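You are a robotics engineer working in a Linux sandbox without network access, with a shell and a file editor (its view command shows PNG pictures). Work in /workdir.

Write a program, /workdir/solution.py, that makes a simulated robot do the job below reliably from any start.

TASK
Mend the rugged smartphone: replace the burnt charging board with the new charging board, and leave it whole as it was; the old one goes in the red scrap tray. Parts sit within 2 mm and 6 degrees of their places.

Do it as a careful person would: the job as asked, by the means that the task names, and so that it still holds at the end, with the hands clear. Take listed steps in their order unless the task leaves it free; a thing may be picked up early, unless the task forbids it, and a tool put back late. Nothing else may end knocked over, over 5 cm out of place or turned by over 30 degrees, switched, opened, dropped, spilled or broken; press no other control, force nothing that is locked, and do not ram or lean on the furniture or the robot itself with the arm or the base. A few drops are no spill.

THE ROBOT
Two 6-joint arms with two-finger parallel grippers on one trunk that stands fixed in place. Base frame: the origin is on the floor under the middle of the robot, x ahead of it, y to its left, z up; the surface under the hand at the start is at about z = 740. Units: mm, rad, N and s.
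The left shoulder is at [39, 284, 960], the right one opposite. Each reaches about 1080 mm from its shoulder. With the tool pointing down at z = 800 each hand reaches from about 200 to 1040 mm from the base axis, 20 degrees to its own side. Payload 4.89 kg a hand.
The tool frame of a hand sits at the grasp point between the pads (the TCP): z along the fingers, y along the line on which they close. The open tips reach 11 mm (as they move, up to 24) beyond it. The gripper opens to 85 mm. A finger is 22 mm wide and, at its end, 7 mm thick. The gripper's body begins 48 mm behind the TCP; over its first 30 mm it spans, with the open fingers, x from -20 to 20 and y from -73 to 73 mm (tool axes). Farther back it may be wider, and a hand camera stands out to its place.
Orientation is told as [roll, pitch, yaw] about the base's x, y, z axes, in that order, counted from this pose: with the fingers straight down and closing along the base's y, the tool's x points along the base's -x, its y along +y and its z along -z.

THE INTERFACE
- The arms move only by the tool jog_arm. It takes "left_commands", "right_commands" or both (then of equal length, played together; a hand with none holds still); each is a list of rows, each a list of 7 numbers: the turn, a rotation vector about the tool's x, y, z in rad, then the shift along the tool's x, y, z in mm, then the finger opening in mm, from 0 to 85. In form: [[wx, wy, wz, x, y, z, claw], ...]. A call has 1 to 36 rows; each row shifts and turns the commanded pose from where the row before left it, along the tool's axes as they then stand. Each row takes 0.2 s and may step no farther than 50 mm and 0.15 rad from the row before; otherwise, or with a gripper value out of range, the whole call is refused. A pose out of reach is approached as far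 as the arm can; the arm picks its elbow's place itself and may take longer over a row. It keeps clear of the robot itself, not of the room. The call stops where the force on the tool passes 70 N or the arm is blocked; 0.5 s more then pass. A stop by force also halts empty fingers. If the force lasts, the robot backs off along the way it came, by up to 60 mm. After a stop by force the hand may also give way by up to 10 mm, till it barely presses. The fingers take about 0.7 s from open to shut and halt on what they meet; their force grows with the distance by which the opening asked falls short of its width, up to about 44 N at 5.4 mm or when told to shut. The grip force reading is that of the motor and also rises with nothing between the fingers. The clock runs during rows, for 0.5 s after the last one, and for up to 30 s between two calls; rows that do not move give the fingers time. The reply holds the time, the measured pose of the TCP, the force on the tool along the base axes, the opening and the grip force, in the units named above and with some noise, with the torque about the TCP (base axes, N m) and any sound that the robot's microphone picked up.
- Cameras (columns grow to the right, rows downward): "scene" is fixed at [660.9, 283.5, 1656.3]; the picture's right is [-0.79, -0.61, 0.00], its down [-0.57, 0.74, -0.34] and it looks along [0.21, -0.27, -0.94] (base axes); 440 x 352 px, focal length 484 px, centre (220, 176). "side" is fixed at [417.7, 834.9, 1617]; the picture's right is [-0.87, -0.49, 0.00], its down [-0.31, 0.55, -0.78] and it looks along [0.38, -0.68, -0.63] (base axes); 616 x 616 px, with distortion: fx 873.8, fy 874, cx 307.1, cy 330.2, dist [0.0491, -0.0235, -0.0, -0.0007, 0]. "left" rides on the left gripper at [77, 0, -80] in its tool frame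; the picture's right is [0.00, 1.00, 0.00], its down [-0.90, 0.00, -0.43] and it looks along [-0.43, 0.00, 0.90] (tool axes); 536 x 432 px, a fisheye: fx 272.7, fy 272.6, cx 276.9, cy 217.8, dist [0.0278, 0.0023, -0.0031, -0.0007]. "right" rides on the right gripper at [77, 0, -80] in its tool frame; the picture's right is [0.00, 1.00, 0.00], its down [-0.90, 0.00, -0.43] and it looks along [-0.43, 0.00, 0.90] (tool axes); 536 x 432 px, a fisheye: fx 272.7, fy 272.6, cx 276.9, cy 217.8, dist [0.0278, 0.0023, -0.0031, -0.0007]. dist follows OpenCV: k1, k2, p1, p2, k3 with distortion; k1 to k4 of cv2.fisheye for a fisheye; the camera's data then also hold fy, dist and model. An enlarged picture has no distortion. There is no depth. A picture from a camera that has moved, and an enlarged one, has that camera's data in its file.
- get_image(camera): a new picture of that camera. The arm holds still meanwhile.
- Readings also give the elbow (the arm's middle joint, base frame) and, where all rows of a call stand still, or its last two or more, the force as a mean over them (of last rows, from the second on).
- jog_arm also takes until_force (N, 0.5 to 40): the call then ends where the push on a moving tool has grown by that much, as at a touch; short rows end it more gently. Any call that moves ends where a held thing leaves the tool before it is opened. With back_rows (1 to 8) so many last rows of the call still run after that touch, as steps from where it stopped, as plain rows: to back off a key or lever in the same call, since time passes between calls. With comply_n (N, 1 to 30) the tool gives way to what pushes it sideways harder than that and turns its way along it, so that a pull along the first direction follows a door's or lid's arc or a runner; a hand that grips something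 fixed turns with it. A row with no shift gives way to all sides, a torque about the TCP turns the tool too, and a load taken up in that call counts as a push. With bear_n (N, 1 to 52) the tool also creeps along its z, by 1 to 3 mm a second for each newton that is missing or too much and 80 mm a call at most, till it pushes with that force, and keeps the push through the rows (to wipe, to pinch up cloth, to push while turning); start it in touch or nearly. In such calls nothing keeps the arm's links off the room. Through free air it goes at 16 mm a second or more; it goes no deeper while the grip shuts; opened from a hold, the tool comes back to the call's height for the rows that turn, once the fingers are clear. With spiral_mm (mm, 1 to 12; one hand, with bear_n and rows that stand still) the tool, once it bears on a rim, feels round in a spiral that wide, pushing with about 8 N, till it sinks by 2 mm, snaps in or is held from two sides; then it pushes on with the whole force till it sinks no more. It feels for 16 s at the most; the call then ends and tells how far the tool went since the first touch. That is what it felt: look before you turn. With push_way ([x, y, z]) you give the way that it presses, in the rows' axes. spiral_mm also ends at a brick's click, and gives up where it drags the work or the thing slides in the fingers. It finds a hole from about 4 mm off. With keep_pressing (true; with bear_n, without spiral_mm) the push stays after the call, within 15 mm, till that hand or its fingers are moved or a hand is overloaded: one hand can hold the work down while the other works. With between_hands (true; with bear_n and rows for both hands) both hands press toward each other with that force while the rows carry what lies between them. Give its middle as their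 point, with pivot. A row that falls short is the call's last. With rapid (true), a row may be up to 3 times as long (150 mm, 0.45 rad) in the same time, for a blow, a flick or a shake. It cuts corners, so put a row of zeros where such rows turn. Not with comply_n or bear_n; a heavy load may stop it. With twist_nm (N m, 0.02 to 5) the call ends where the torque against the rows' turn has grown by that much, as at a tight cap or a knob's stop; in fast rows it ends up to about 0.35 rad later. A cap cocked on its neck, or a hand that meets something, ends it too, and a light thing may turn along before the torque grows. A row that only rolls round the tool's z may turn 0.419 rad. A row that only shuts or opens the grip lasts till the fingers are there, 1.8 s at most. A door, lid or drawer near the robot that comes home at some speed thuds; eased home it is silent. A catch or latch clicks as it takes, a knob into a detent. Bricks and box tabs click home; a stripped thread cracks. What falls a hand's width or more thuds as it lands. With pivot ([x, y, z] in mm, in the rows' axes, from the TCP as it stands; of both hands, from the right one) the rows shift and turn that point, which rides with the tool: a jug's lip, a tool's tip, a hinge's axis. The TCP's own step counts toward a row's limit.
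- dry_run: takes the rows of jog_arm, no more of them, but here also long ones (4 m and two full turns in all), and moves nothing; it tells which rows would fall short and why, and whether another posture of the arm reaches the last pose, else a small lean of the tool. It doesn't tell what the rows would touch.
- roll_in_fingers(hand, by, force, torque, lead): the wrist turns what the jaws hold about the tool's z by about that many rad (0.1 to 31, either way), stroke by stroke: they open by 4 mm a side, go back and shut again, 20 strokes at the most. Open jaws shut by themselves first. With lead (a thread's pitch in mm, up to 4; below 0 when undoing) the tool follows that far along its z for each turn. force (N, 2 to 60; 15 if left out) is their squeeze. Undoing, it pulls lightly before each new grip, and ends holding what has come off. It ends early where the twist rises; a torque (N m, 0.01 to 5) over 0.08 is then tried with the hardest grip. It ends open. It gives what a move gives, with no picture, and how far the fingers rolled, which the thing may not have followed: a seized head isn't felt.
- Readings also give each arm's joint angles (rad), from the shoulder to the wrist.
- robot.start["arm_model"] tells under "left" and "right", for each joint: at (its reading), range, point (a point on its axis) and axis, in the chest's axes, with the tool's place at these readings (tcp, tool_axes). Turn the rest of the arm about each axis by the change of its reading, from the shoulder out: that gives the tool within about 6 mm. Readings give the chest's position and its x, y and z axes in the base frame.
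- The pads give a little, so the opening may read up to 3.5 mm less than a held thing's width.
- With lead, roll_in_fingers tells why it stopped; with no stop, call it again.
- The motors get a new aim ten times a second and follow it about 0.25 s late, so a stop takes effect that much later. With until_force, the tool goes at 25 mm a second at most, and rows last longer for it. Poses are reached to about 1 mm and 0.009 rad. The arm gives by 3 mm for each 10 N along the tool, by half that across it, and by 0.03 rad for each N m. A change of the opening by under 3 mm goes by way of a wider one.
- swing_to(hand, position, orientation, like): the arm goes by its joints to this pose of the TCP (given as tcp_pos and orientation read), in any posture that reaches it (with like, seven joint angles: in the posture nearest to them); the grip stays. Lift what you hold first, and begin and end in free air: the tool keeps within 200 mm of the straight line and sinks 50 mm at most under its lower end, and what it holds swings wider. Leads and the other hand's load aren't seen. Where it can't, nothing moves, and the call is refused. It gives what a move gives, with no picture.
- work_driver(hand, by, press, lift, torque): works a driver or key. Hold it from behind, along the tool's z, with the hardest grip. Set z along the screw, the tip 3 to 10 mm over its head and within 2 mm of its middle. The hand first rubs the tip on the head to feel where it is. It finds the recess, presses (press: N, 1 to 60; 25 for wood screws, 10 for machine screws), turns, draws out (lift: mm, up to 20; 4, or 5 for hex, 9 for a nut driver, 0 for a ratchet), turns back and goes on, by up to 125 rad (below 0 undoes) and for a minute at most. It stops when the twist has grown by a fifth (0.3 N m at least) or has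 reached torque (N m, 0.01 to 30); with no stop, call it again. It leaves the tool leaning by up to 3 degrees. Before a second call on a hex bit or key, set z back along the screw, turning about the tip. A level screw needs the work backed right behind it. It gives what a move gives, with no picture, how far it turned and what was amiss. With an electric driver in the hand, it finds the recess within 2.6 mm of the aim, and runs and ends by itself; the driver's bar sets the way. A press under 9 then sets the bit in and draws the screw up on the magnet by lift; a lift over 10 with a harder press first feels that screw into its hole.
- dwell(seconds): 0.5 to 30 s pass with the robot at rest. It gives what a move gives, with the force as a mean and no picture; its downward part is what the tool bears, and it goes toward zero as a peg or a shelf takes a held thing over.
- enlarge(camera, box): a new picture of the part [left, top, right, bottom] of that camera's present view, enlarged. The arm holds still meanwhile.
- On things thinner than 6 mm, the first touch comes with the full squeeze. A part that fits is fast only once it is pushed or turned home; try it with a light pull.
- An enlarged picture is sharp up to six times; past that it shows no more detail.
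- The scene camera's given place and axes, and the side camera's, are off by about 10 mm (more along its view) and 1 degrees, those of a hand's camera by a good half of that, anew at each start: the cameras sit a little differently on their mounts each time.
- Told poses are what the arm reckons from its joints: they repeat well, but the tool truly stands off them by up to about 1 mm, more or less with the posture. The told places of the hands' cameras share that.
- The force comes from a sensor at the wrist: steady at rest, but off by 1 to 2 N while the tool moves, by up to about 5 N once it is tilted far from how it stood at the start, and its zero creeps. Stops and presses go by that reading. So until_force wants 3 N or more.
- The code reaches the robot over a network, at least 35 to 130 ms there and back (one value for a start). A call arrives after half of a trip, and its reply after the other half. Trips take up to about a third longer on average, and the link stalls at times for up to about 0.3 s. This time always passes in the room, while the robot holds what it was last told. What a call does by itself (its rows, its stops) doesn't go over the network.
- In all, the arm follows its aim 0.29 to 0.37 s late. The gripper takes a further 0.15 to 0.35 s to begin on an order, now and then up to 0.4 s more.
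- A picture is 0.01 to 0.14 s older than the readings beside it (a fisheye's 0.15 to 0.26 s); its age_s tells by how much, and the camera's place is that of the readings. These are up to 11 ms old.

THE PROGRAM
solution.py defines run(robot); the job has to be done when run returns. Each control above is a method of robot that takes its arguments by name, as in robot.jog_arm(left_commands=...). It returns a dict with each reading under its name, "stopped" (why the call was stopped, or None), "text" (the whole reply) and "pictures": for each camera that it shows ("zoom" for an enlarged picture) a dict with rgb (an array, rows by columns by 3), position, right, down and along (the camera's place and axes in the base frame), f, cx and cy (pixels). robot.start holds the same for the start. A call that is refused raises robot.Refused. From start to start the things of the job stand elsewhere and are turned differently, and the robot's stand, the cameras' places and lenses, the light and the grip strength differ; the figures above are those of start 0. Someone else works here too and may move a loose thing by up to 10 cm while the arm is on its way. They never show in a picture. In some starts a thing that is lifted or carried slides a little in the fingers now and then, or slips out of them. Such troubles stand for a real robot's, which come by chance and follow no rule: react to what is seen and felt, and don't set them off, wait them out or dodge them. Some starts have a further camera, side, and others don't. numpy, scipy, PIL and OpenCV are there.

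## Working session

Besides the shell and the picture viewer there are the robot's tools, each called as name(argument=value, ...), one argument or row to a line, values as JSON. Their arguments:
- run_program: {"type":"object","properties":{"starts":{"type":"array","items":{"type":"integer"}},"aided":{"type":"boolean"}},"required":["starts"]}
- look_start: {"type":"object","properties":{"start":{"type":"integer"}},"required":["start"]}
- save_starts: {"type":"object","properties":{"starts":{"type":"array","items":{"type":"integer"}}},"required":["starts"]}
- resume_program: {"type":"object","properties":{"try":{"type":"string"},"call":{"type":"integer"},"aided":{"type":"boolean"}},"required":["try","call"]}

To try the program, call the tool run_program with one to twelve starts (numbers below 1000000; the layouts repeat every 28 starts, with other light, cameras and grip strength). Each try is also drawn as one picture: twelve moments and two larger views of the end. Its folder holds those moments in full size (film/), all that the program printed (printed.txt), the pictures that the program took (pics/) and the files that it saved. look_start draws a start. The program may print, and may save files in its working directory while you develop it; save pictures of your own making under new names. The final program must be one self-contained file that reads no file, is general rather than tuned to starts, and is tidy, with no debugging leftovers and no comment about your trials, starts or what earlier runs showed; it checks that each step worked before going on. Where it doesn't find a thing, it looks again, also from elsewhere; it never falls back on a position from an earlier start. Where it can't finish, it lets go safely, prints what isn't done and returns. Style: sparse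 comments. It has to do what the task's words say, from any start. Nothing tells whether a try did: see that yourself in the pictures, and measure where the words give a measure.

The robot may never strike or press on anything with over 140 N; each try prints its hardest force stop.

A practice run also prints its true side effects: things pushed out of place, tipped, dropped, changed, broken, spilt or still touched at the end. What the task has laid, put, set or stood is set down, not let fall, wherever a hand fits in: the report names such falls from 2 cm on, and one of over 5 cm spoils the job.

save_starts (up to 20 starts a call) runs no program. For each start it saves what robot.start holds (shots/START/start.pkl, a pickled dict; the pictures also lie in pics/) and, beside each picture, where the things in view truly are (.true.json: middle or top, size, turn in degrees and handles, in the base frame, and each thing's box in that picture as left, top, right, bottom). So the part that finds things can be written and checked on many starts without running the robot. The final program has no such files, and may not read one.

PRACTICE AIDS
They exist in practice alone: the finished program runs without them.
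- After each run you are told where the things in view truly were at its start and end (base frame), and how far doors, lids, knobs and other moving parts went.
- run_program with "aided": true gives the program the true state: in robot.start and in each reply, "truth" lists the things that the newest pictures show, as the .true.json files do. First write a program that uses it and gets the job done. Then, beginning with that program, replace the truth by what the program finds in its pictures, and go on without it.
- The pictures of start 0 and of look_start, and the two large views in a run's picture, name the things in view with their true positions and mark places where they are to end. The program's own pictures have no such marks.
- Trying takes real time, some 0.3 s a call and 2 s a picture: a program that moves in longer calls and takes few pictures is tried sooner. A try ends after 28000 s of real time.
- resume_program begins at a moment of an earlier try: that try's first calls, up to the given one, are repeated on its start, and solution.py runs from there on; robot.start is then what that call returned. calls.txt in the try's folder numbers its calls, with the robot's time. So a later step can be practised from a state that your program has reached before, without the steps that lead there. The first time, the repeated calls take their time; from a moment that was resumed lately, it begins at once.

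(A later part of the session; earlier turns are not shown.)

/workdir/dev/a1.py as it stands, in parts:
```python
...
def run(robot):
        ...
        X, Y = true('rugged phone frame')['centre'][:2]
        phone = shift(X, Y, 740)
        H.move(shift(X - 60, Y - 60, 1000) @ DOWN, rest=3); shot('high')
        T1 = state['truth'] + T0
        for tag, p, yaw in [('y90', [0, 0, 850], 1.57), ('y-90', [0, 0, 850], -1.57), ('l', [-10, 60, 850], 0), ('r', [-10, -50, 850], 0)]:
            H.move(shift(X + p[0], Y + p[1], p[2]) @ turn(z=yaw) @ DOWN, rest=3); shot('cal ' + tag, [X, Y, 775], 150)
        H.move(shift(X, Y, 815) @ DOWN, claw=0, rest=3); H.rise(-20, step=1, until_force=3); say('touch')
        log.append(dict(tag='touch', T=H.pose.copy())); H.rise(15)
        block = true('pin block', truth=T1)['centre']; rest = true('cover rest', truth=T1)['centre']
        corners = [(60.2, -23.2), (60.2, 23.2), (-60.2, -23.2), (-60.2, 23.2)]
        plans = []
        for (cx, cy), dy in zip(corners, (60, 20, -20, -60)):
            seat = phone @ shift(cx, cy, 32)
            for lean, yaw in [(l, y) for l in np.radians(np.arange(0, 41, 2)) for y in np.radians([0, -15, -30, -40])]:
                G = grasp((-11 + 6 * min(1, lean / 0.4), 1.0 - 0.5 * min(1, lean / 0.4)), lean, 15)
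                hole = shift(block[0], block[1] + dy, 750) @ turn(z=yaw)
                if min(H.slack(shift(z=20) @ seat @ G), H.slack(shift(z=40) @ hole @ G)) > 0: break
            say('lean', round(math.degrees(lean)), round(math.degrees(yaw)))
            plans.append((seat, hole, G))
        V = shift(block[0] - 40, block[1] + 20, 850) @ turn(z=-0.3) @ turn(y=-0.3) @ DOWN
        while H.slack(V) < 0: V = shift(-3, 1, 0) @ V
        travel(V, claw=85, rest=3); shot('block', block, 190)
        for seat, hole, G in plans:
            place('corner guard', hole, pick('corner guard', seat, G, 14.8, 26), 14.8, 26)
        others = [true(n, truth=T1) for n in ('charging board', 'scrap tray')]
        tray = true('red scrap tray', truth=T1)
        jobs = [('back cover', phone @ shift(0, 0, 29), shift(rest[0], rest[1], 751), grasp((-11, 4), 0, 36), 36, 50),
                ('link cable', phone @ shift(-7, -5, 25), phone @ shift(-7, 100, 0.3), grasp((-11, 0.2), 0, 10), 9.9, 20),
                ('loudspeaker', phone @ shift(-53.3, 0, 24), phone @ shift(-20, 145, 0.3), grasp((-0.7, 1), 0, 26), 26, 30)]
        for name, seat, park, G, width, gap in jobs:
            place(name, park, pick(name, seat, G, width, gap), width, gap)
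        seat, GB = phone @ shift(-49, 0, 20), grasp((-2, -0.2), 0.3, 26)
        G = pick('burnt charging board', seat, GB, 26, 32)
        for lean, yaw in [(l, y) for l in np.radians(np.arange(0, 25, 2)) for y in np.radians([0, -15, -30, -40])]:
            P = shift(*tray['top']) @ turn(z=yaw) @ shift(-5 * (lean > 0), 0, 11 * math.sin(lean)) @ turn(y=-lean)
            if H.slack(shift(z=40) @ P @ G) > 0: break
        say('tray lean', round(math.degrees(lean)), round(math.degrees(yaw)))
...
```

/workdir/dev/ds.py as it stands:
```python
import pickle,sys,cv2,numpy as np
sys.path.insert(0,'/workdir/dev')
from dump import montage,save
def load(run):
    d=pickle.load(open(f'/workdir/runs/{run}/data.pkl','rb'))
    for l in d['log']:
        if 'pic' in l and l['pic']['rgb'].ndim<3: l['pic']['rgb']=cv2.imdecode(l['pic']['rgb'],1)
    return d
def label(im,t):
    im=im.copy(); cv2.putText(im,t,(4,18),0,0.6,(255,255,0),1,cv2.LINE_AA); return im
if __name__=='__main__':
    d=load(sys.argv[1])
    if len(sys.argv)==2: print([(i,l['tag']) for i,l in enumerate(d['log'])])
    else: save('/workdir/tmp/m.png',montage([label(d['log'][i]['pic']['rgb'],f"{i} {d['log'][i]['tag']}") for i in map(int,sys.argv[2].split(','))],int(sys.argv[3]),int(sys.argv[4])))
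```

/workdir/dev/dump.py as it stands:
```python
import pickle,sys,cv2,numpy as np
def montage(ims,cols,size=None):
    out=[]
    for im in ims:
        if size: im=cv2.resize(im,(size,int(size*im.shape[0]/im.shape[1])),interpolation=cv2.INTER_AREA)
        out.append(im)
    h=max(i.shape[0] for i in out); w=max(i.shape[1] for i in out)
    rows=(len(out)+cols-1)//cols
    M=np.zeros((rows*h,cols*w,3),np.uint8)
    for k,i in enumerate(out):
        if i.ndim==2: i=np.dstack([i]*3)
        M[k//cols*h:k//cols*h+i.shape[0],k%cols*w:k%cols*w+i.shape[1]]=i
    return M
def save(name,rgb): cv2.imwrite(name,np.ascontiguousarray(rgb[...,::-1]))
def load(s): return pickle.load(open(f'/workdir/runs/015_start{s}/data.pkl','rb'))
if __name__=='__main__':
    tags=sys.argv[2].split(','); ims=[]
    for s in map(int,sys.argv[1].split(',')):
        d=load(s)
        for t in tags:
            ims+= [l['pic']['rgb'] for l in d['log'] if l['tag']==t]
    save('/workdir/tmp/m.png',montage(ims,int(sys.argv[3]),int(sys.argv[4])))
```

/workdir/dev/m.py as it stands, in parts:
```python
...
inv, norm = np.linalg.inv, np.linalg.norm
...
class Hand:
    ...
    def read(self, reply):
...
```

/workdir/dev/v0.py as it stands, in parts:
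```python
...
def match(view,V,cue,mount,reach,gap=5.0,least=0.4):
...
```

View /workdir/tmp/m.png

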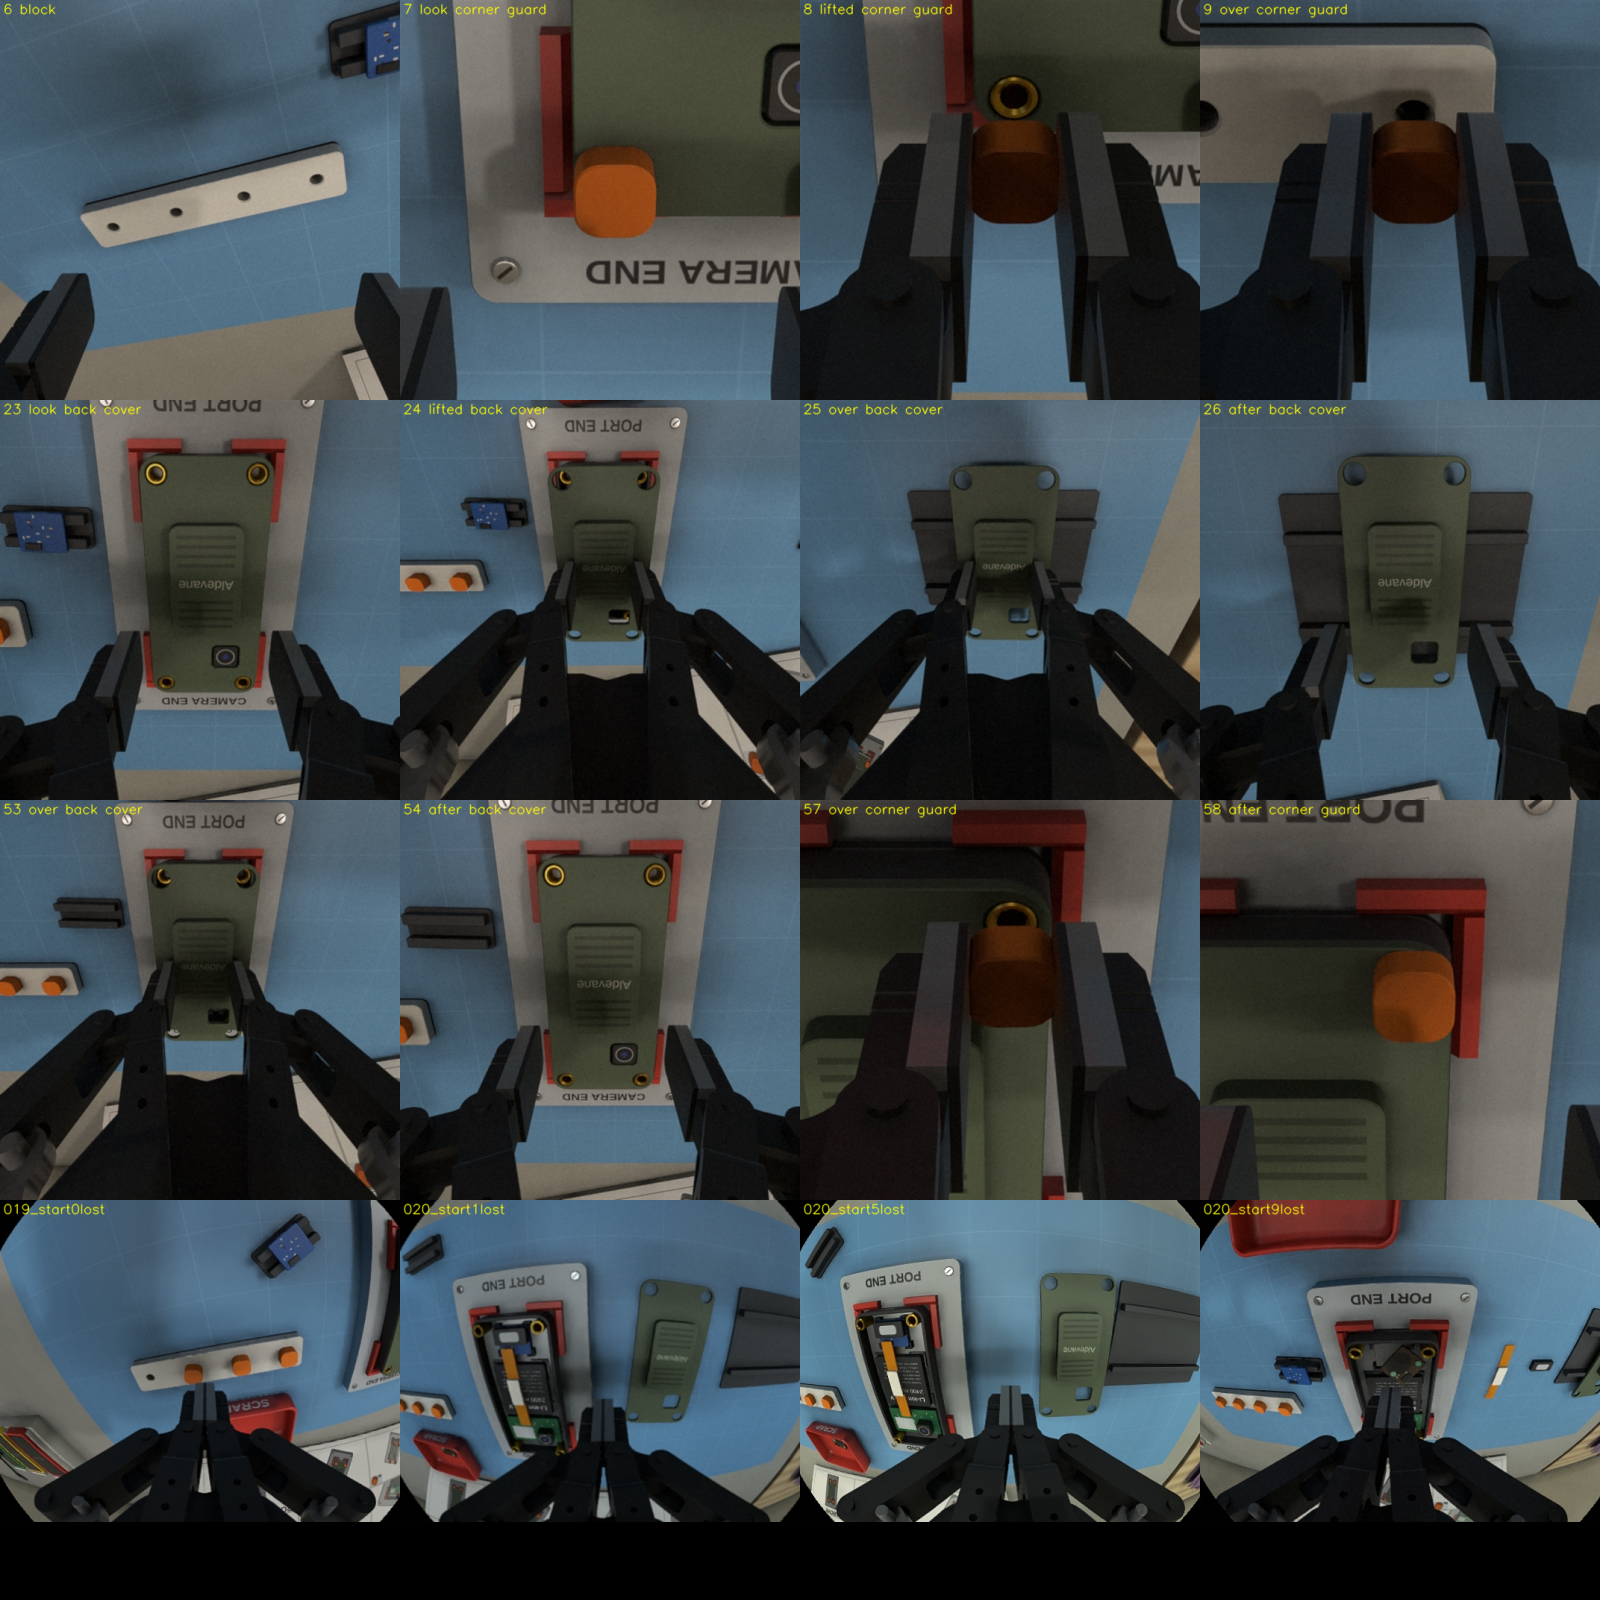

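```bash
cd /workdir; for r in runs/019_start{0,3} runs/020_start{1,2,4,5,6,7,9,10}; do echo "== $r"; [ -f $r/notes.txt ] && f=$r/notes.txt || f=$r/printed.txt; grep -E '^!!|grip back|TOUCH' $f | sed -E "s/\{'name.*'tilt'/ tilt/" | cut -c1-170; done
```

```text
== runs/019_start0
!! LOST 135.8 [803.9, -91.5, 817.5] [-1.4, 3.4, 0.8] 0.0 the held thing left the tool 
== runs/019_start3
grip back cover 144.1 [837.4, 49.8, 795.5] [0.1, 0.2, 0.9] 36.0   1 [ 0.4 -0.1 -0.5] 
!! SLID overburnt charging board 227.7 [951.7, -113.9, 784.7] [1.3, 0.0, 0.8] 26.0   [-0.8 -0.1 -2.9]  tilt: 20, 'foot_top_z': [757.0, 769.0]}
grip back cover 337.9 [797.3, 294.8, 778.7] [-0.5, 0.3, 0.2] 36.0   2 [ 0.3 -0.2  0.6] 
== runs/020_start1
grip back cover 165.5 [836.9, 100.0, 796.2] [0.1, -0.8, 0.4] 35.9   4 [0.  0.1 0.1] 
!! SLID overburnt charging board 259.1 [952.2, -68.9, 784.1] [0.1, 0.5, 1.0] 26.0   [-0.1  0.6 -1.8]  tilt: 12, 'foot_top_z': [756.0, 765.0]}
grip back cover 376.8 [796.8, 344.7, 778.8] [-0.6, -0.7, 0.7] 35.9   2 [-0.1 -0.3  0.7] 
!! LOST 383.3 [825.5, 171.1, 815.1] [-0.7, 0.4, -0.2] 0.0 the held thing left the tool 
== runs/020_start2
grip back cover 143.6 [836.6, 150.3, 795.4] [-0.5, -0.1, 0.3] 35.9   2 [-0.5  0.  -0.5] 
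!! SLID overburnt charging board 231.4 [955.5, -17.9, 782.7] [-0.8, 0.3, -0.2] 25.9   [ 0.4  0.8 -1.2]  tilt: 6, 'foot_top_z': [756.0, 764.0]}
grip back cover 359.8 [797.1, 394.9, 778.5] [-0.6, 0.6, 0.6] 35.9   4 [0.  0.  0.2] 
!! SLID liftedback cover 363.1 [797.1, 394.8, 815.3] [-0.5, -0.1, -1.2] 35.9   [ 0.   0.1 -3.8]  tilt: 1, 'foot_top_z': [784.0, 796.0]}
!! SLID overback cover 367.7 [838.0, 150.2, 809.2] [0.0, -0.1, -0.5] 35.9   [ 0.1 -0.3 -3.7]  tilt: 1, 'foot_top_z': [778.0, 790.0]}
== runs/020_start4
grip back cover 143.7 [787.6, 50.1, 795.4] [0.1, 0.4, 0.0] 36.0   5 [ 0.6  0.1 -0.6] 
== runs/020_start5
grip back cover 137.0 [837.4, 99.8, 796.4] [-0.4, -1.0, 0.4] 36.0   1 [ 0.4 -0.1  0.4] 
!! SLID liftedlink cable 166.4 [830.0, 94.9, 816.0] [-0.7, -0.3, -0.5] 10.0  ['pop'] [0.3 0.1 0. ]  tilt: 2, 'foot_top_z': [791.0, 795.0]}
!! SLID overlink cable 169.7 [830.8, 199.5, 777.1] [-0.6, 0.3, 0.8] 10.0   [ 0.5 -0.5 -0.1]  tilt: 2, 'foot_top_z': [752.0, 757.0]}
!! SLID overburnt charging board 219.3 [952.8, -67.3, 784.0] [0.3, -0.8, 0.5] 26.0   [ 0.1  0.7 -1.8]  tilt: 12, 'foot_top_z': [756.0, 765.0]}
grip back cover 314.0 [796.9, 345.0, 778.1] [0.0, 0.2, 0.8] 36.0   2 [-0.1  0.   0.1] 
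!! LOST 320.2 [821.6, 191.7, 816.3] [-0.8, 0.4, -0.7] 0.0 the held thing left the tool 
== runs/020_start6
grip back cover 162.6 [837.2, 49.5, 796.1] [-0.2, -0.6, -0.7] 36.0   3 [0.2 0.2 0.3] 
!! LOST 258.1 [670.4, -71.8, 781.3] [0.7, -0.6, -1.2] 0.0 the held thing left the tool 
== runs/020_start7
grip back cover 150.1 [787.0, 150.0, 795.8] [1.5, -1.0, -0.3] 36.0   4 [ 0.1  0.  -0.1] 
!! SLID overback cover 157.9 [747.6, 395.3, 788.8] [1.0, -0.2, -0.3] 36.0   [ 0.4 -0.3 -2. ]  tilt: 1, 'foot_top_z': [760.0, 771.0]}
grip back cover 372.3 [747.0, 394.6, 778.9] [0.5, -0.3, 0.3] 36.0   2 [ 0.  -0.5  0.8] 
== runs/020_start9
grip back cover 151.8 [887.2, 200.2, 796.6] [-0.9, -0.1, 0.3] 36.0   4 [0.2 0.3 0.7] 
!! LOST 229.2 [839.5, 200.4, 816.0] [-0.6, -0.6, 0.1] 0.0 the held thing left the tool 
== runs/020_start10
grip back cover 158.1 [837.2, 99.9, 795.8] [0.3, 0.0, 0.2] 36.0   2 [ 0.2 -0.1 -0.1] 
!! SLID overburnt charging board 249.3 [952.9, -66.8, 783.9] [0.9, 1.7, 0.9] 26.0   [-0.6  0.4 -2.1]  tilt: 12, 'foot_top_z': [756.0, 765.0]}
grip back cover 362.2 [797.0, 345.1, 777.6] [0.3, 0.2, 0.2] 36.0   0 [ 0.1  0.1 -0.2] 
```

```bash
cd /workdir; python3 - <<'E'
import sys; sys.path.insert(0,'dev')
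from ds import *
np.set_printoptions(precision=4,suppress=True,linewidth=200)
d=load('020_start7')
for i in (0,1,7,35):
    l=d['log'][i]; p=l['pic']; T=l['T']
    print({k:v for k,v in p.items() if k!='rgb'}, p['rgb'].shape)
    print(np.linalg.inv(T)[:3]@np.r_[p['position'],1], (T[:3,:3].T@np.array([p['right'],p['down'],p['along']]).T).T.ravel())
s=pickle.load(open('shots/0/start.pkl','rb')); print(s.keys())
ims=[load(r)['log'][0]['pic']['rgb'] for r in ('020_start1','020_start4','020_start6','020_start9')]
save('tmp/m.png',montage(ims,2))
E
```

```text
{'position': array([ 650.3,   89.6, 1079.6]), 'right': array([-0.0011,  1.    ,  0.0012]), 'down': array([0.9028, 0.0005, 0.4302]), 'along': array([ 0.4302,  0.0016, -0.9028]), 'f': 272.7, 'cx': 276.9, 'cy': 217.8, 'fy': 272.6, 'dist': array([ 0.0278,  0.0023, -0.0031, -0.0007]), 'model': 'fisheye', 'age_s': 0.217} (432, 536, 3)
[ 76.9     -0.341  -79.5008] [ 0.0011  1.      0.0008 -0.9028  0.0014 -0.4302 -0.4302 -0.0002  0.9028]
{'position': array([787.6,  73.2, 929.7]), 'right': array([-1.    , -0.0006,  0.0046]), 'down': array([0.0013, 0.9032, 0.4294]), 'along': array([-0.0044,  0.4294, -0.9031]), 'f': 541.8, 'cx': 268.8, 'cy': 258.3, 'age_s': 0.228} (536, 536, 3)
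[ 77.08     0.0354 -79.9235] [ 0.0004  1.     -0.0006 -0.9028  0.0002 -0.4303 -0.4303  0.0007  0.9027]
{'position': array([770.1, 125.9, 926.7]), 'right': array([-0.0012,  1.    ,  0.001 ]), 'down': array([0.9026, 0.0006, 0.4304]), 'along': array([ 0.4304,  0.0014, -0.9026]), 'f': 1267.6, 'cx': 267.5, 'cy': 237.4, 'age_s': 0.199} (536, 536, 3)
[ 76.8406  -0.0405 -79.7541] [ 0.0012  1.      0.001  -0.9035  0.0015 -0.4286 -0.4286 -0.0004  0.9035]
{'position': array([641.5, 149.8, 889.4]), 'right': array([-0.0014,  1.    , -0.0031]), 'down': array([0.7344, 0.0032, 0.6788]), 'along': array([ 0.6788, -0.0013, -0.7344]), 'f': 1161.3, 'cx': 267.3, 'cy': 389.6, 'age_s': 0.197} (536, 536, 3)
[ 77.1396  -0.5246 -79.8563] [ 0.0003  1.     -0.0009 -0.9031  0.     -0.4296 -0.4296  0.001   0.9031]
dict_keys(['stopped', 'text', 'time_s', 'left_tcp_pos', 'left_orientation', 'left_force', 'left_moment', 'left_opening', 'left_gripper_force', 'left_joint angles', 'left_elbow', 'right_tcp_pos', 'right_orientation', 'right_force', 'right_moment', 'right_opening', 'right_gripper_force', 'right_joint angles', 'right_elbow', 'chest position', 'chest axes', 'pictures', 'arm_model'])
```

View /workdir/tmp/m.png

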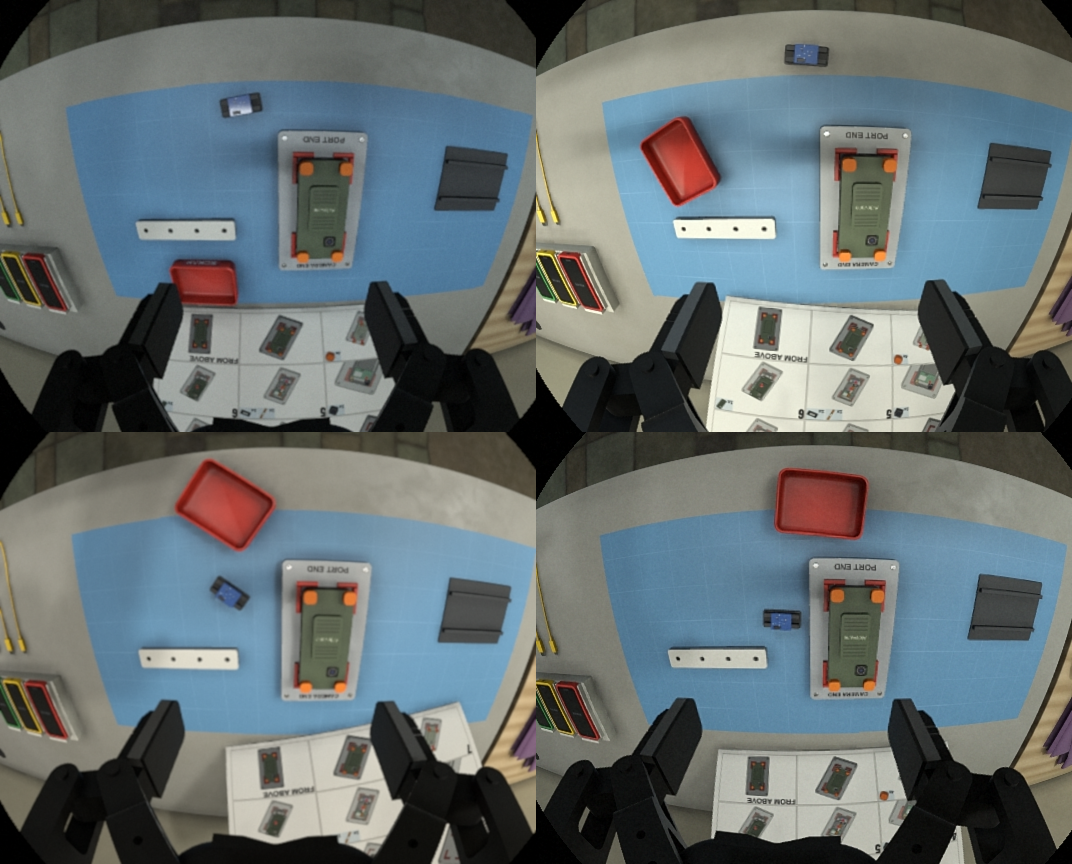

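```bash
cd /workdir; cat > dev/p0.py <<'E'
import itertools
import math
from collections import namedtuple

import cv2
import numpy as np
from scipy.ndimage import gaussian_filter1d, maximum_filter
from scipy.optimize import least_squares
from scipy.spatial.transform import Rotation

inv, norm, rad = np.linalg.inv, np.linalg.norm, math.radians
DOWN = np.diag([-1.0, 1.0, -1.0, 1.0])


# Poses are 4 x 4 matrices, in mm.

def shift(x=0.0, y=0.0, z=0.0):
    T = np.eye(4)
    T[:3, 3] = x, y, z
    return T


def turn(x=0.0, y=0.0, z=0.0):
    T = np.eye(4)
    T[:3, :3] = cv2.Rodrigues(np.array([x, y, z], float))[0]
    return T


def spin(T):
    return Rotation.from_matrix(T[:3, :3]).as_rotvec()


def heading(T):
    return math.atan2(-T[0, 1], T[1, 1])


def tilt(T):
    return math.acos(np.clip(T[2, 2], -1, 1))


def apply(T, points):
    return points @ T[:3, :3].T + T[:3, 3]


def tip(opening):
    """How far the finger tips reach beyond the TCP."""
    return float(np.interp(opening, [0, 15, 30, 45, 60, 85], [24.2, 24.5, 23.6, 21.9, 19.0, 11.1]))


E
cat > dev/p1.py <<'E'
# Colour cues: each rises by about 1 across the edge of a surface of its colour.

def ramp(v, low, high):
    return np.clip((v - low) / (high - low), 0, 1)


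def colour(hue, spread, saturation):
    def cue(rgb):
        h, s, v = np.moveaxis(cv2.cvtColor(rgb, cv2.COLOR_RGB2HSV), -1, 0)
        off = np.abs((h - hue + 180) % 360 - 180)
        return ramp(off, 1.6 * spread, spread) * ramp(s, *saturation) * ramp(v, 6, 16)
    return cue


def light(rgb):
    return np.log(rgb.mean(-1) + 4) * 1.4


def dark(rgb):
    return -light(rgb)


def against(cue):
    return lambda rgb: -cue(rgb)


orange, red = colour(27, 12, (0.45, 0.7)), colour(2, 9, (0.45, 0.65))
olive, mint = colour(92, 28, (0.12, 0.22)), colour(150, 25, (0.15, 0.3))
blue, sky = colour(222, 12, (0.48, 0.64)), colour(207, 12, (0.15, 0.25))

Solid = namedtuple('Solid', 'cue points flat size')


def solid(cue, length, width, radius, z, top=None, x=0.0, y=0.0):
    """A rounded box from z to top; without top, a mark that shows from above only."""
    a = np.radians(np.arange(4)[:, None] * 90 + np.linspace(0, 90, 6))
    sx, sy = np.array([[1, -1, -1, 1], [1, 1, -1, -1]])[..., None]
    ring = np.c_[(x + sx * (length / 2 - radius) + radius * np.cos(a)).ravel(),
                 (y + sy * (width / 2 - radius) + radius * np.sin(a)).ravel()]
    levels = [z] if top is None else [z, top]
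    return Solid(cue, np.vstack([np.c_[ring, np.full(len(ring), h)] for h in levels]), top is None, min(length, width))


def rim(points, image, count):
    """Evenly spaced points on the outline of a convex body's image, with the outward normals there."""
    a = cv2.convexHull(image.astype(np.float32), returnPoints=False)[:, 0]
    b = np.roll(a, -1)
    side = image[b] - image[a]
    ends = np.r_[0, np.cumsum(norm(points[b] - points[a], axis=1) * 1e-6 + norm(side, axis=1))]
    s = (np.arange(count) + 0.5) * ends[-1] / count
    k = np.searchsorted(ends, s) - 1
    t = ((s - ends[k]) / (ends[k + 1] - ends[k]))[:, None]
    n = side[k] @ [[0, -1], [1, 0]] / (norm(side[k], axis=1)[:, None] + 1e-9)
    n *= np.sign(((image[a[k]] - image.mean(0)) * n).sum(1))[:, None]
    return points[a[k]] * (1 - t) + points[b[k]] * t, n


class View:
    """A picture of a hand camera. mount is the camera's true pose relative to the told one."""

    def __init__(self, picture, tool, opening, mount):
        self.rgb = picture['rgb'].astype(np.float32)
        self.tool, self.opening = tool, opening
        u, _, vt = np.linalg.svd(np.array([picture['right'], picture['down'], picture['along']], float).T)
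        self.told = shift(*picture['position'])
        self.told[:3, :3] = u @ vt
        self.pose = self.told @ mount
        self.f = np.array([picture['f'], picture.get('fy', picture['f'])])
        self.centre = np.array([picture['cx'], picture['cy']]) - 0.5
        self.dist = picture['dist'] if picture.get('model') == 'fisheye' else None

    def project(self, points):
        v = (points - self.pose[:3, 3]) @ self.pose[:3, :3]
        if self.dist is None:
            return self.centre + self.f * v[..., :2] / np.maximum(v[..., 2:], 1)
        r = norm(v[..., :2], axis=-1) + 1e-9
        a = np.arctan2(r, v[..., 2])
        return self.centre + self.f * v[..., :2] * (a * np.polyval([*self.dist[::-1], 1], a * a) / r)[..., None]

    def sample(self, uv):
        m = uv.reshape(-1, uv.shape[-2], 2).astype(np.float32)
        return cv2.remap(self.rgb, m, None, cv2.INTER_LINEAR, borderMode=cv2.BORDER_REPLICATE).reshape(*uv.shape[:-1], 3)

    def shows(self, points):
        """Which points are in the picture and not behind the gripper."""
        uv = self.project(points)
        seen = np.all((uv > 3) & (uv < np.array(self.rgb.shape[1::-1]) - 4), -1)
        eye = apply(inv(self.tool), self.pose[:3, 3])
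        ray = apply(inv(self.tool), points) - eye + 1e-9
        gap, end = self.opening / 2, tip(self.opening)
        boxes = [((-11.5, gap + 0.7, end - 38), (11.5, gap + 9, end)),
                 ((-14, gap + 4, end - 50), (14, gap + 20, end - 12)),
                 ((-20, gap * 0.3 + 1, -48), (20, 73, end - 45)), ((-40, 0, -120), (40, 73, -48))]
        for box, side in itertools.product(boxes, (1, -1)):
            a, b = [(np.array(corner) * [1, side, 1] - eye) / ray for corner in box]
            seen &= np.minimum(a, b).max(-1) >= np.minimum(np.maximum(a, b).min(-1), 1)
        return seen


def edges(view, body, pose, reach):
    """Where a body's outline truly runs, within reach (mm) of where the pose puts it."""
    eye = apply(inv(pose), view.pose[:3, 3])
    scale = view.f[0] / norm(eye)
    image = view.project(apply(pose, body.points))
    count = int(np.clip(norm(np.ptp(body.points, axis=0)) * 2, 16, 110))
    points, n = rim(body.points, image, count)
    seen = view.shows(apply(pose, points)) & (not body.flat or eye[2] > 0.25 * norm(eye))
    if not seen.any():
        return points[:0], n[:0], n[:0], np.zeros(0), 0
    points, n = points[seen], n[seen]
    uv = view.project(apply(pose, points))
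    unit = max(1.0, scale / 5)
    w = int(reach * scale / unit) + 5
    across, along = np.arange(-w, w + 1) * unit, np.array([-1.5, -0.5, 0.5, 1.5]) * unit
    tangent = n @ [[0, 1], [-1, 0]]
    rgb = view.sample(uv[:, None, None] + n[:, None, None] * across[:, None, None] + tangent[:, None, None] * along[:, None]).mean(2)
    total = np.cumsum(np.pad(body.cue(rgb), ((0, 0), (1, 0))), 1)
    j, row = np.arange(4, 2 * w - 3), np.arange(len(uv))
    step = (total[:, j] - total[:, j - 3] - total[:, j + 4] + total[:, j + 1]) / 3
    best = (np.minimum(step, 0.7 + 0.1 * step) - 0.2 * ((j - w) / (w - 4)) ** 2).argmax(1)
    found, at = step[row, best] > 0.3, j[best]
    contrast = rgb[row, at - 3] - rgb[row, at + 3]
    slope = -(gaussian_filter1d(rgb, 0.8, axis=1, order=1) * contrast[:, None]).sum(2)
    at = np.where(np.abs(np.arange(2 * w + 1) - at[:, None]) <= 2, slope, -1e9).argmax(1)
    left, peak, right = (slope[row, at + d] for d in (-1, 0, 1))
    off = across[at] + unit * np.clip(0.5 * (right - left) / np.maximum(2 * peak - left - right, 1e-6), -0.7, 0.7)
    return points[found], n[found] / scale, (uv + n * off[:, None])[found], np.full(found.sum(), scale), len(uv)


def fit(model, views, pose, freedom, reach=4.0, axes=np.eye(4)):
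    """Lays the model's outlines on the pictures' edges; returns the pose and the share of them that match.

    freedom holds the expected errors along and about the given axes, in mm and rad."""
    def moved(x):
        d = x * freedom
        return shift(*(axes[:3, :3] @ d[:3] + pose[:3, 3])) @ turn(*axes[:3, :3] @ d[3:]) @ shift(*-pose[:3, 3]) @ pose

    def misses(x):
        T = moved(x)
        return np.concatenate([((view.project(apply(T, p)) - uv) * n).sum(1) for view, (p, n, uv, _, _) in found])

    x = np.zeros(6)
    for span in np.geomspace(reach, 0.8, 3 + int(reach > 2) + int(reach > 5)):
        found = [(view, edges(view, body, moved(x), span)) for view in views for body in model]
        r = misses(x)
        if len(r) < 8:
            return pose, 0.0
        J = np.stack([(misses(x + 1e-3 * e) - r) * 1e3 for e in np.eye(6)], 1)
        step = np.zeros(6)
        for width in np.geomspace(span, span / 3, 6):
            w = (1 + ((r + J @ step) / width) ** 2) ** -2 / 0.3 ** 2
            step = -np.linalg.solve(J.T @ (J * w[:, None]) + np.eye(6), J.T @ (w * r) + x)
        x = x + step
    limit = np.maximum(0.35, 1.2 / np.concatenate([e[3] for _, e in found]))
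    return moved(x), np.sum(np.abs(misses(x)) < limit) / max(sum(e[4] for _, e in found), 20)


def plan_view(views, cue, corner, size, pitch, z):
    """The cue as it would look from straight above if all lay at height z; NaN where nothing shows."""
    x, y = np.meshgrid(*(corner[k] + pitch * np.arange(size[k]) for k in (0, 1)), indexing='ij')
    points = np.dstack([x, y, np.full_like(x, z)])
    seen = [view.shows(points) for view in views]
    with np.errstate(invalid='ignore'):
        return sum(cue(view.sample(view.project(points))) * s for view, s in zip(views, seen)) / sum(seen)


def search(model, views, middle, span, heights, period, count=4):
    """Likely level poses of the model within span of the middle, the best first."""
    radius = max(norm(body.points[:, :2], axis=1).max() for body in model)
    slack = [min(body.size / 4, radius / 10 + 1) for body in model]
    pitch = float(np.clip(0.8 * min(slack), 0.9, 4))
    pad = int((radius + max(slack)) / pitch) + 2
    inner = (2 * np.broadcast_to(span, 2) / pitch).astype(int) + 1
    corner = np.array(middle[:2]) - span - pad * pitch
    level = np.mean([body.points[:, 2].mean() for body in model])
    best, choice, options = np.full(inner, -9.0), np.zeros(inner, int), []
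    for z in heights:
        maps = {cue: plan_view(views, cue, corner, inner + 2 * pad, pitch, z + level).astype(np.float32)
                for cue in {body.cue for body in model}}
        for yaw in np.linspace(0, period, math.ceil(period * radius / 2 / pitch), endpoint=False):
            score, probes = np.zeros(inner, np.float32), 0
            for body, d in zip(model, slack):
                points = apply(turn(z=yaw), body.points)[:, :2]
                points, n = rim(points, points, 12 if body.size < 8 else 20)
                for a, b in zip(*((np.round((points + k * n) / pitch)).astype(int) + pad for k in (-d, d))):
                    a, b = (maps[body.cue][i:i + inner[0], j:j + inner[1]] for i, j in (a, b))
                    score += np.fmin(np.fmax(a - b, -0.1), 0.7)
                    probes += 1
            score /= 0.7 * probes
            choice[score > best] = len(options)
            best = np.maximum(best, score)
            options.append(shift(z=z) @ turn(z=yaw))
    peaks = np.argwhere((best == maximum_filter(best, int(12 / pitch) + 1)) & (best > 0.2))
    poses = []
    for peak in sorted(peaks, key=lambda p: -best[tuple(p)]):
        pose = shift(*(corner + (peak + pad) * pitch)) @ options[choice[tuple(peak)]]
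        if len(poses) < count and all(norm(pose[:2, 3] - other[:2, 3]) > 8 for other, _ in poses):
            poses.append((pose, best[tuple(peak)]))
    return poses


def calibrate(views, model, poses):
    """The camera's mount and the model's pose, from the model's apparent pose in each view."""
    sights = []
    for view, pose in zip(views, poses):
        for body in model:
            own, share = fit([body], [view], pose, (2, 2, 0, 0, 0, 0), 2)
            if share > 0.5:
                centre = body.points.mean(0)
                sights.append((view, centre, view.project(apply(own, centre))))

    def unpack(x):
        return shift(*x[:3]) @ turn(*x[3:6]), shift(*x[6:8]) @ poses[0] @ turn(z=x[8])

    def misses(x):
        mount, pose = unpack(x)
        for view in views:
            view.pose = view.told @ mount
        return np.r_[np.ravel([view.project(apply(pose, centre)) - uv for view, centre, uv in sights]), x[:3] / 30, x[3:6] / 0.05]

    result = least_squares(misses, np.zeros(9), x_scale=[1, 1, 1, 0.01, 0.01, 0.01, 1, 1, 0.01])
    return *unpack(result.x), np.sqrt(np.mean(misses(result.x) ** 2))


E
cat > dev/t0.py <<'E'
import sys; sys.path.insert(0,'/workdir/dev')
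from ds import *
for f in ('p0','p1'): exec(open(f'/workdir/dev/{f}.py').read())
np.set_printoptions(precision=2,suppress=True,linewidth=200)
RUNS=['019_start0','019_start3']+[f'020_start{k}' for k in (1,2,4,5,6,7,9,10)]
POSTS=[(60.2,-23.2),(60.2,23.2),(-60.2,-23.2),(-60.2,23.2)]
def V(l,mount=np.eye(4)): return View(l['pic'],l['T'],l['opening'],mount)
def draw(view,model,pose,k=2,reach=0.8):
    im=cv2.resize(np.clip(view.rgb*1.5,0,255).astype(np.uint8),None,fx=k,fy=k,interpolation=cv2.INTER_CUBIC)
    for b in model:
        uv=view.project(apply(pose,b.points)); h=cv2.convexHull(uv.astype(np.float32))[:,0]
        cv2.polylines(im,[np.round(((h+.5)*k-.5)*16).astype(np.int32)],True,(0,255,255),1,cv2.LINE_AA,4)
        for q in edges(view,b,pose,reach)[2]: cv2.circle(im,tuple(np.round(((q+.5)*k-.5)*16).astype(int)),24,(255,0,255),-1,cv2.LINE_AA,4)
    return im
def dev(A,B):
    D=inv(B)@A; return np.r_[D[:3,3],np.degrees(spin(D))]
E
cat > dev/t1.py <<'E'
from t0 import *
import time
PHONE=[solid(orange,14.8,14.8,5,32.1,40.9,x,y) for x,y in POSTS]
cal={}
for r in RUNS:
    d=load(r); L=d['log']; t=time.time()
    c=search(PHONE,[V(L[0])],(780,80),(260,300),[740],math.pi); t1=time.time()-t
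    P=c[0][0]
    if abs(heading(P))>1.6: P=P@turn(z=math.pi)
    views=[V(l) for l in L[1:5]]; poses=[]; sh=[]
    for v in views:
        q=search(PHONE,[v],P[:2,3],25,[732,740,748],math.pi)[0][0]
        if abs(heading(q))>1.6: q=q@turn(z=math.pi)
        q,s=fit(PHONE,[v],q,(5,5,10,.02,.02,.05),6); poses.append(q); sh.append(s)
    poses[0]=shift(*poses[0][:2,3],740)@turn(z=heading(poses[0])) if 0 else poses[0]
    p0=poses[0]
    # level start pose
    import copy
    def cal2(views,poses):
        sights=[]
        for view,pose in zip(views,poses):
            for body in PHONE:
                own,share=fit([body],[view],pose,(2,2,0,0,0,0),2)
                if share>.5: ce=body.points.mean(0); sights.append((view,ce,view.project(apply(own,ce))))
        def un(x): return shift(*x[:3])@turn(*x[3:6]),shift(*x[6:8])@P@turn(z=x[8])
        def ms(x):
            m,p=un(x)
            for v in views: v.pose=v.told@m
            return np.r_[np.ravel([v.project(apply(p,c))-uv for v,c,uv in sights]),x[:3]/30,x[3:6]/.05]
        res=least_squares(ms,np.zeros(9),x_scale=[1,1,1,.01,.01,.01,1,1,.01])
        return *un(res.x),np.sqrt(np.mean(ms(res.x)**2)),len(sights)
    m,p,rms,n=cal2(views,poses); m2,p2,rms2,n2=cal2(views,[p]*4)
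    print(r,[round(float(s),2) for _,s in c],'%.1fs'%t1,np.round(sh,2),'mount',dev(m2,np.eye(4)),'ph',p2[:2,3]-[d['X'],d['Y']],'%.2f rms %.2f %.2f n %d'%(math.degrees(heading(p2)),rms,rms2,n2),'touch',L[5]['T'][2,3],'%.1fs'%(time.time()-t))
    cal[r]=(m2,p2)
pickle.dump(cal,open('/workdir/tmp/cal.pkl','wb'))
E
cd dev; python3 t1.py
```

```text
019_start0 [0.92, 0.5, 0.5, 0.46] 0.3s [0.96 0.97 0.94 0.89] mount [ 0.08  3.1  -3.32 -0.15  0.33 -0.06] ph [-0.   -0.76] -0.08 rms 0.24 0.24 n 15 touch 803.2 1.1s
019_start3 [0.93, 0.49, 0.48, 0.48] 0.3s [0.98 0.93 0.91 0.86] mount [ 3.14  2.49 -5.71  0.11 -0.07  0.04] ph [ 0.22 -0.38] -0.03 rms 0.25 0.26 n 15 touch 803.2 1.1s
020_start1 [0.99, 0.5, 0.49, 0.49] 0.3s [0.97 0.96 0.95 0.92] mount [ 1.82 -6.69 -1.79 -0.46  0.05  0.61] ph [-0.36 -0.6 ] -0.13 rms 0.35 0.35 n 15 touch 802.7 1.1s
020_start2 [1.0, 0.5, 0.5, 0.5] 0.3s [0.96 0.96 0.91 0.9 ] mount [-0.77  6.96  1.66  0.53  0.12 -0.44] ph [-0.03  0.15] 0.05 rms 0.32 0.35 n 15 touch 802.9 1.1s
020_start4 [0.91, 0.49, 0.49, 0.46] 0.3s [0.95 0.91 0.87 0.96] mount [-2.3  -3.59  8.1  -0.35 -0.29  0.39] ph [-0.06  0.21] 0.04 rms 0.27 0.28 n 15 touch 802.4 1.1s
020_start5 [0.98, 0.49, 0.49, 0.48] 0.3s [0.97 0.97 0.88 0.97] mount [-2.22  2.04 -1.11 -0.19 -0.16 -0.19] ph [ 0.2  -0.41] -0.07 rms 0.27 0.26 n 15 touch 802.9 1.0s
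020_start6 [0.97, 0.5, 0.48, 0.48] 0.3s [0.96 0.96 0.93 0.9 ] mount [ 0.4   1.04 -0.01  0.42 -0.42 -0.38] ph [-0.57 -1.04] 0.04 rms 0.22 0.23 n 15 touch 803.4 1.1s
020_start7 [0.9, 0.5, 0.49, 0.45] 0.3s [0.96 0.96 0.87 0.93] mount [-1.98  2.48 -8.42  0.03 -0.01  0.28] ph [0.33 0.14] -0.15 rms 0.15 0.15 n 15 touch 803.2 1.0s
020_start9 [0.91, 0.47, 0.46, 0.46] 0.2s [0.96 0.97 0.95 0.76] mount [8.9  1.67 1.55 0.16 0.04 0.28] ph [ 0.13 -0.37] -0.06 rms 0.24 0.23 n 15 touch 803.2 1.0s
020_start10 [0.93, 0.48, 0.48, 0.46] 0.3s [0.95 0.96 0.96 0.94] mount [ 0.41 -0.34  1.9  -0.32 -0.32 -0.33] ph [-0.29 -0.45] -0.02 rms 0.30 0.30 n 15 touch 803.3 1.0s
```

```bash
cd /workdir/dev; cat > t2.py <<'E'
from t0 import *
cal=pickle.load(open('/workdir/tmp/cal.pkl','rb'))
M={'corner guard':[solid(orange,14.8,14.8,5,0.1,8.9)],
'back cover':[solid(olive,136,62,8,0,3),solid(against(olive),16,16,3,1.5,None,41,12)],
'link cable':[solid(orange,25,10,1,2,3,-24.5),solid(orange,25,10,1,2,3,24.5)],
'loudspeaker':[solid(light,6.6,15.6,2,5),solid(dark,12,26,1.5,0,5)],
'burnt charging board':[solid(mint,4.4,4.4,2.2,4,None,0,-9.3),solid(mint,4.4,4.4,2.2,4,None,7.3,9.3),solid(dark,22,26,1.5,0,4)],
'charging board':[solid(blue,22,26,1.5,0,4),solid(against(blue),4,9,.5,3.5,5,8.5,-5)],
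'block':[solid(light,30,150,4,10)]+[solid(dark,6,6,3,10,None,0,y) for y in (-60,-20,20,60)],
'rest':[solid(dark,100,130,3,0,4)], 'tray':[solid(red,100,75,10,0,25)]}
SEAT={'back cover':(0,0,29),'link cable':(-7,-5,25),'loudspeaker':(-53.3,0,24),'burnt charging board':(-49,0,20),'charging board':(-49,0,20)}
def tr(l,name,near=None):
    c=[t for t in l['truth'] if t['name']==name]
    if not c: return None
    t=min(c,key=lambda t:norm(np.subtract(t['centre'][:2],l['T'][:2,3])))
    return shift(*t['centre'][:2],t['foot_top_z'][0]+(6 if 'guard' in name else 0))@turn(z=rad(t['yaw']+90))
if __name__=='__main__':
    r='020_start7'; d=load(r); L=d['log']; m,p=cal[r]; ims=[]
    for i,name,mod in [(23,'back cover',0),(26,'back cover',0),(30,'link cable',0),(34,'loudspeaker',0),(38,'burnt charging board',0),(39,'charging board',0),(6,'pin block','block'),(26,'cover rest','rest'),(31,'loudspeaker',0)]:
        v=V(L[i],m); P=tr(L[i],name); mod=M[mod or name]
        Q,s=fit(mod,[v],P,(2,2,0,0,0,.05),3); print(name,dev(Q,P),round(s,2)); ims.append(draw(v,mod,Q,2)[136:936,136:936] if i>26 else draw(v,mod,Q,2))
    save('/workdir/tmp/m.png',montage(ims,3,640))
E
python3 t2.py
```

```text
back cover [ 0.71  0.15  0.    0.    0.   -0.08] 0.88
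back cover [ 0.47  0.35  0.    0.    0.   -0.21] 0.83
link cable [ 0.13  0.15  0.    0.    0.   -0.29] 0.82
loudspeaker [-0.05 -0.02  0.    0.    0.   -0.28] 1.0
burnt charging board [-1.   -0.2   0.    0.    0.    0.31] 0.67
charging board [ 0.43  0.84  0.    0.    0.   -0.63] 0.51
pin block [-0.16  0.64  0.    0.    0.   -0.18] 0.87
cover rest [ 0.28  1.1   0.    0.    0.   -0.13] 0.4
loudspeaker [-0.47  0.25  0.    0.    0.   -0.13] 0.67
```

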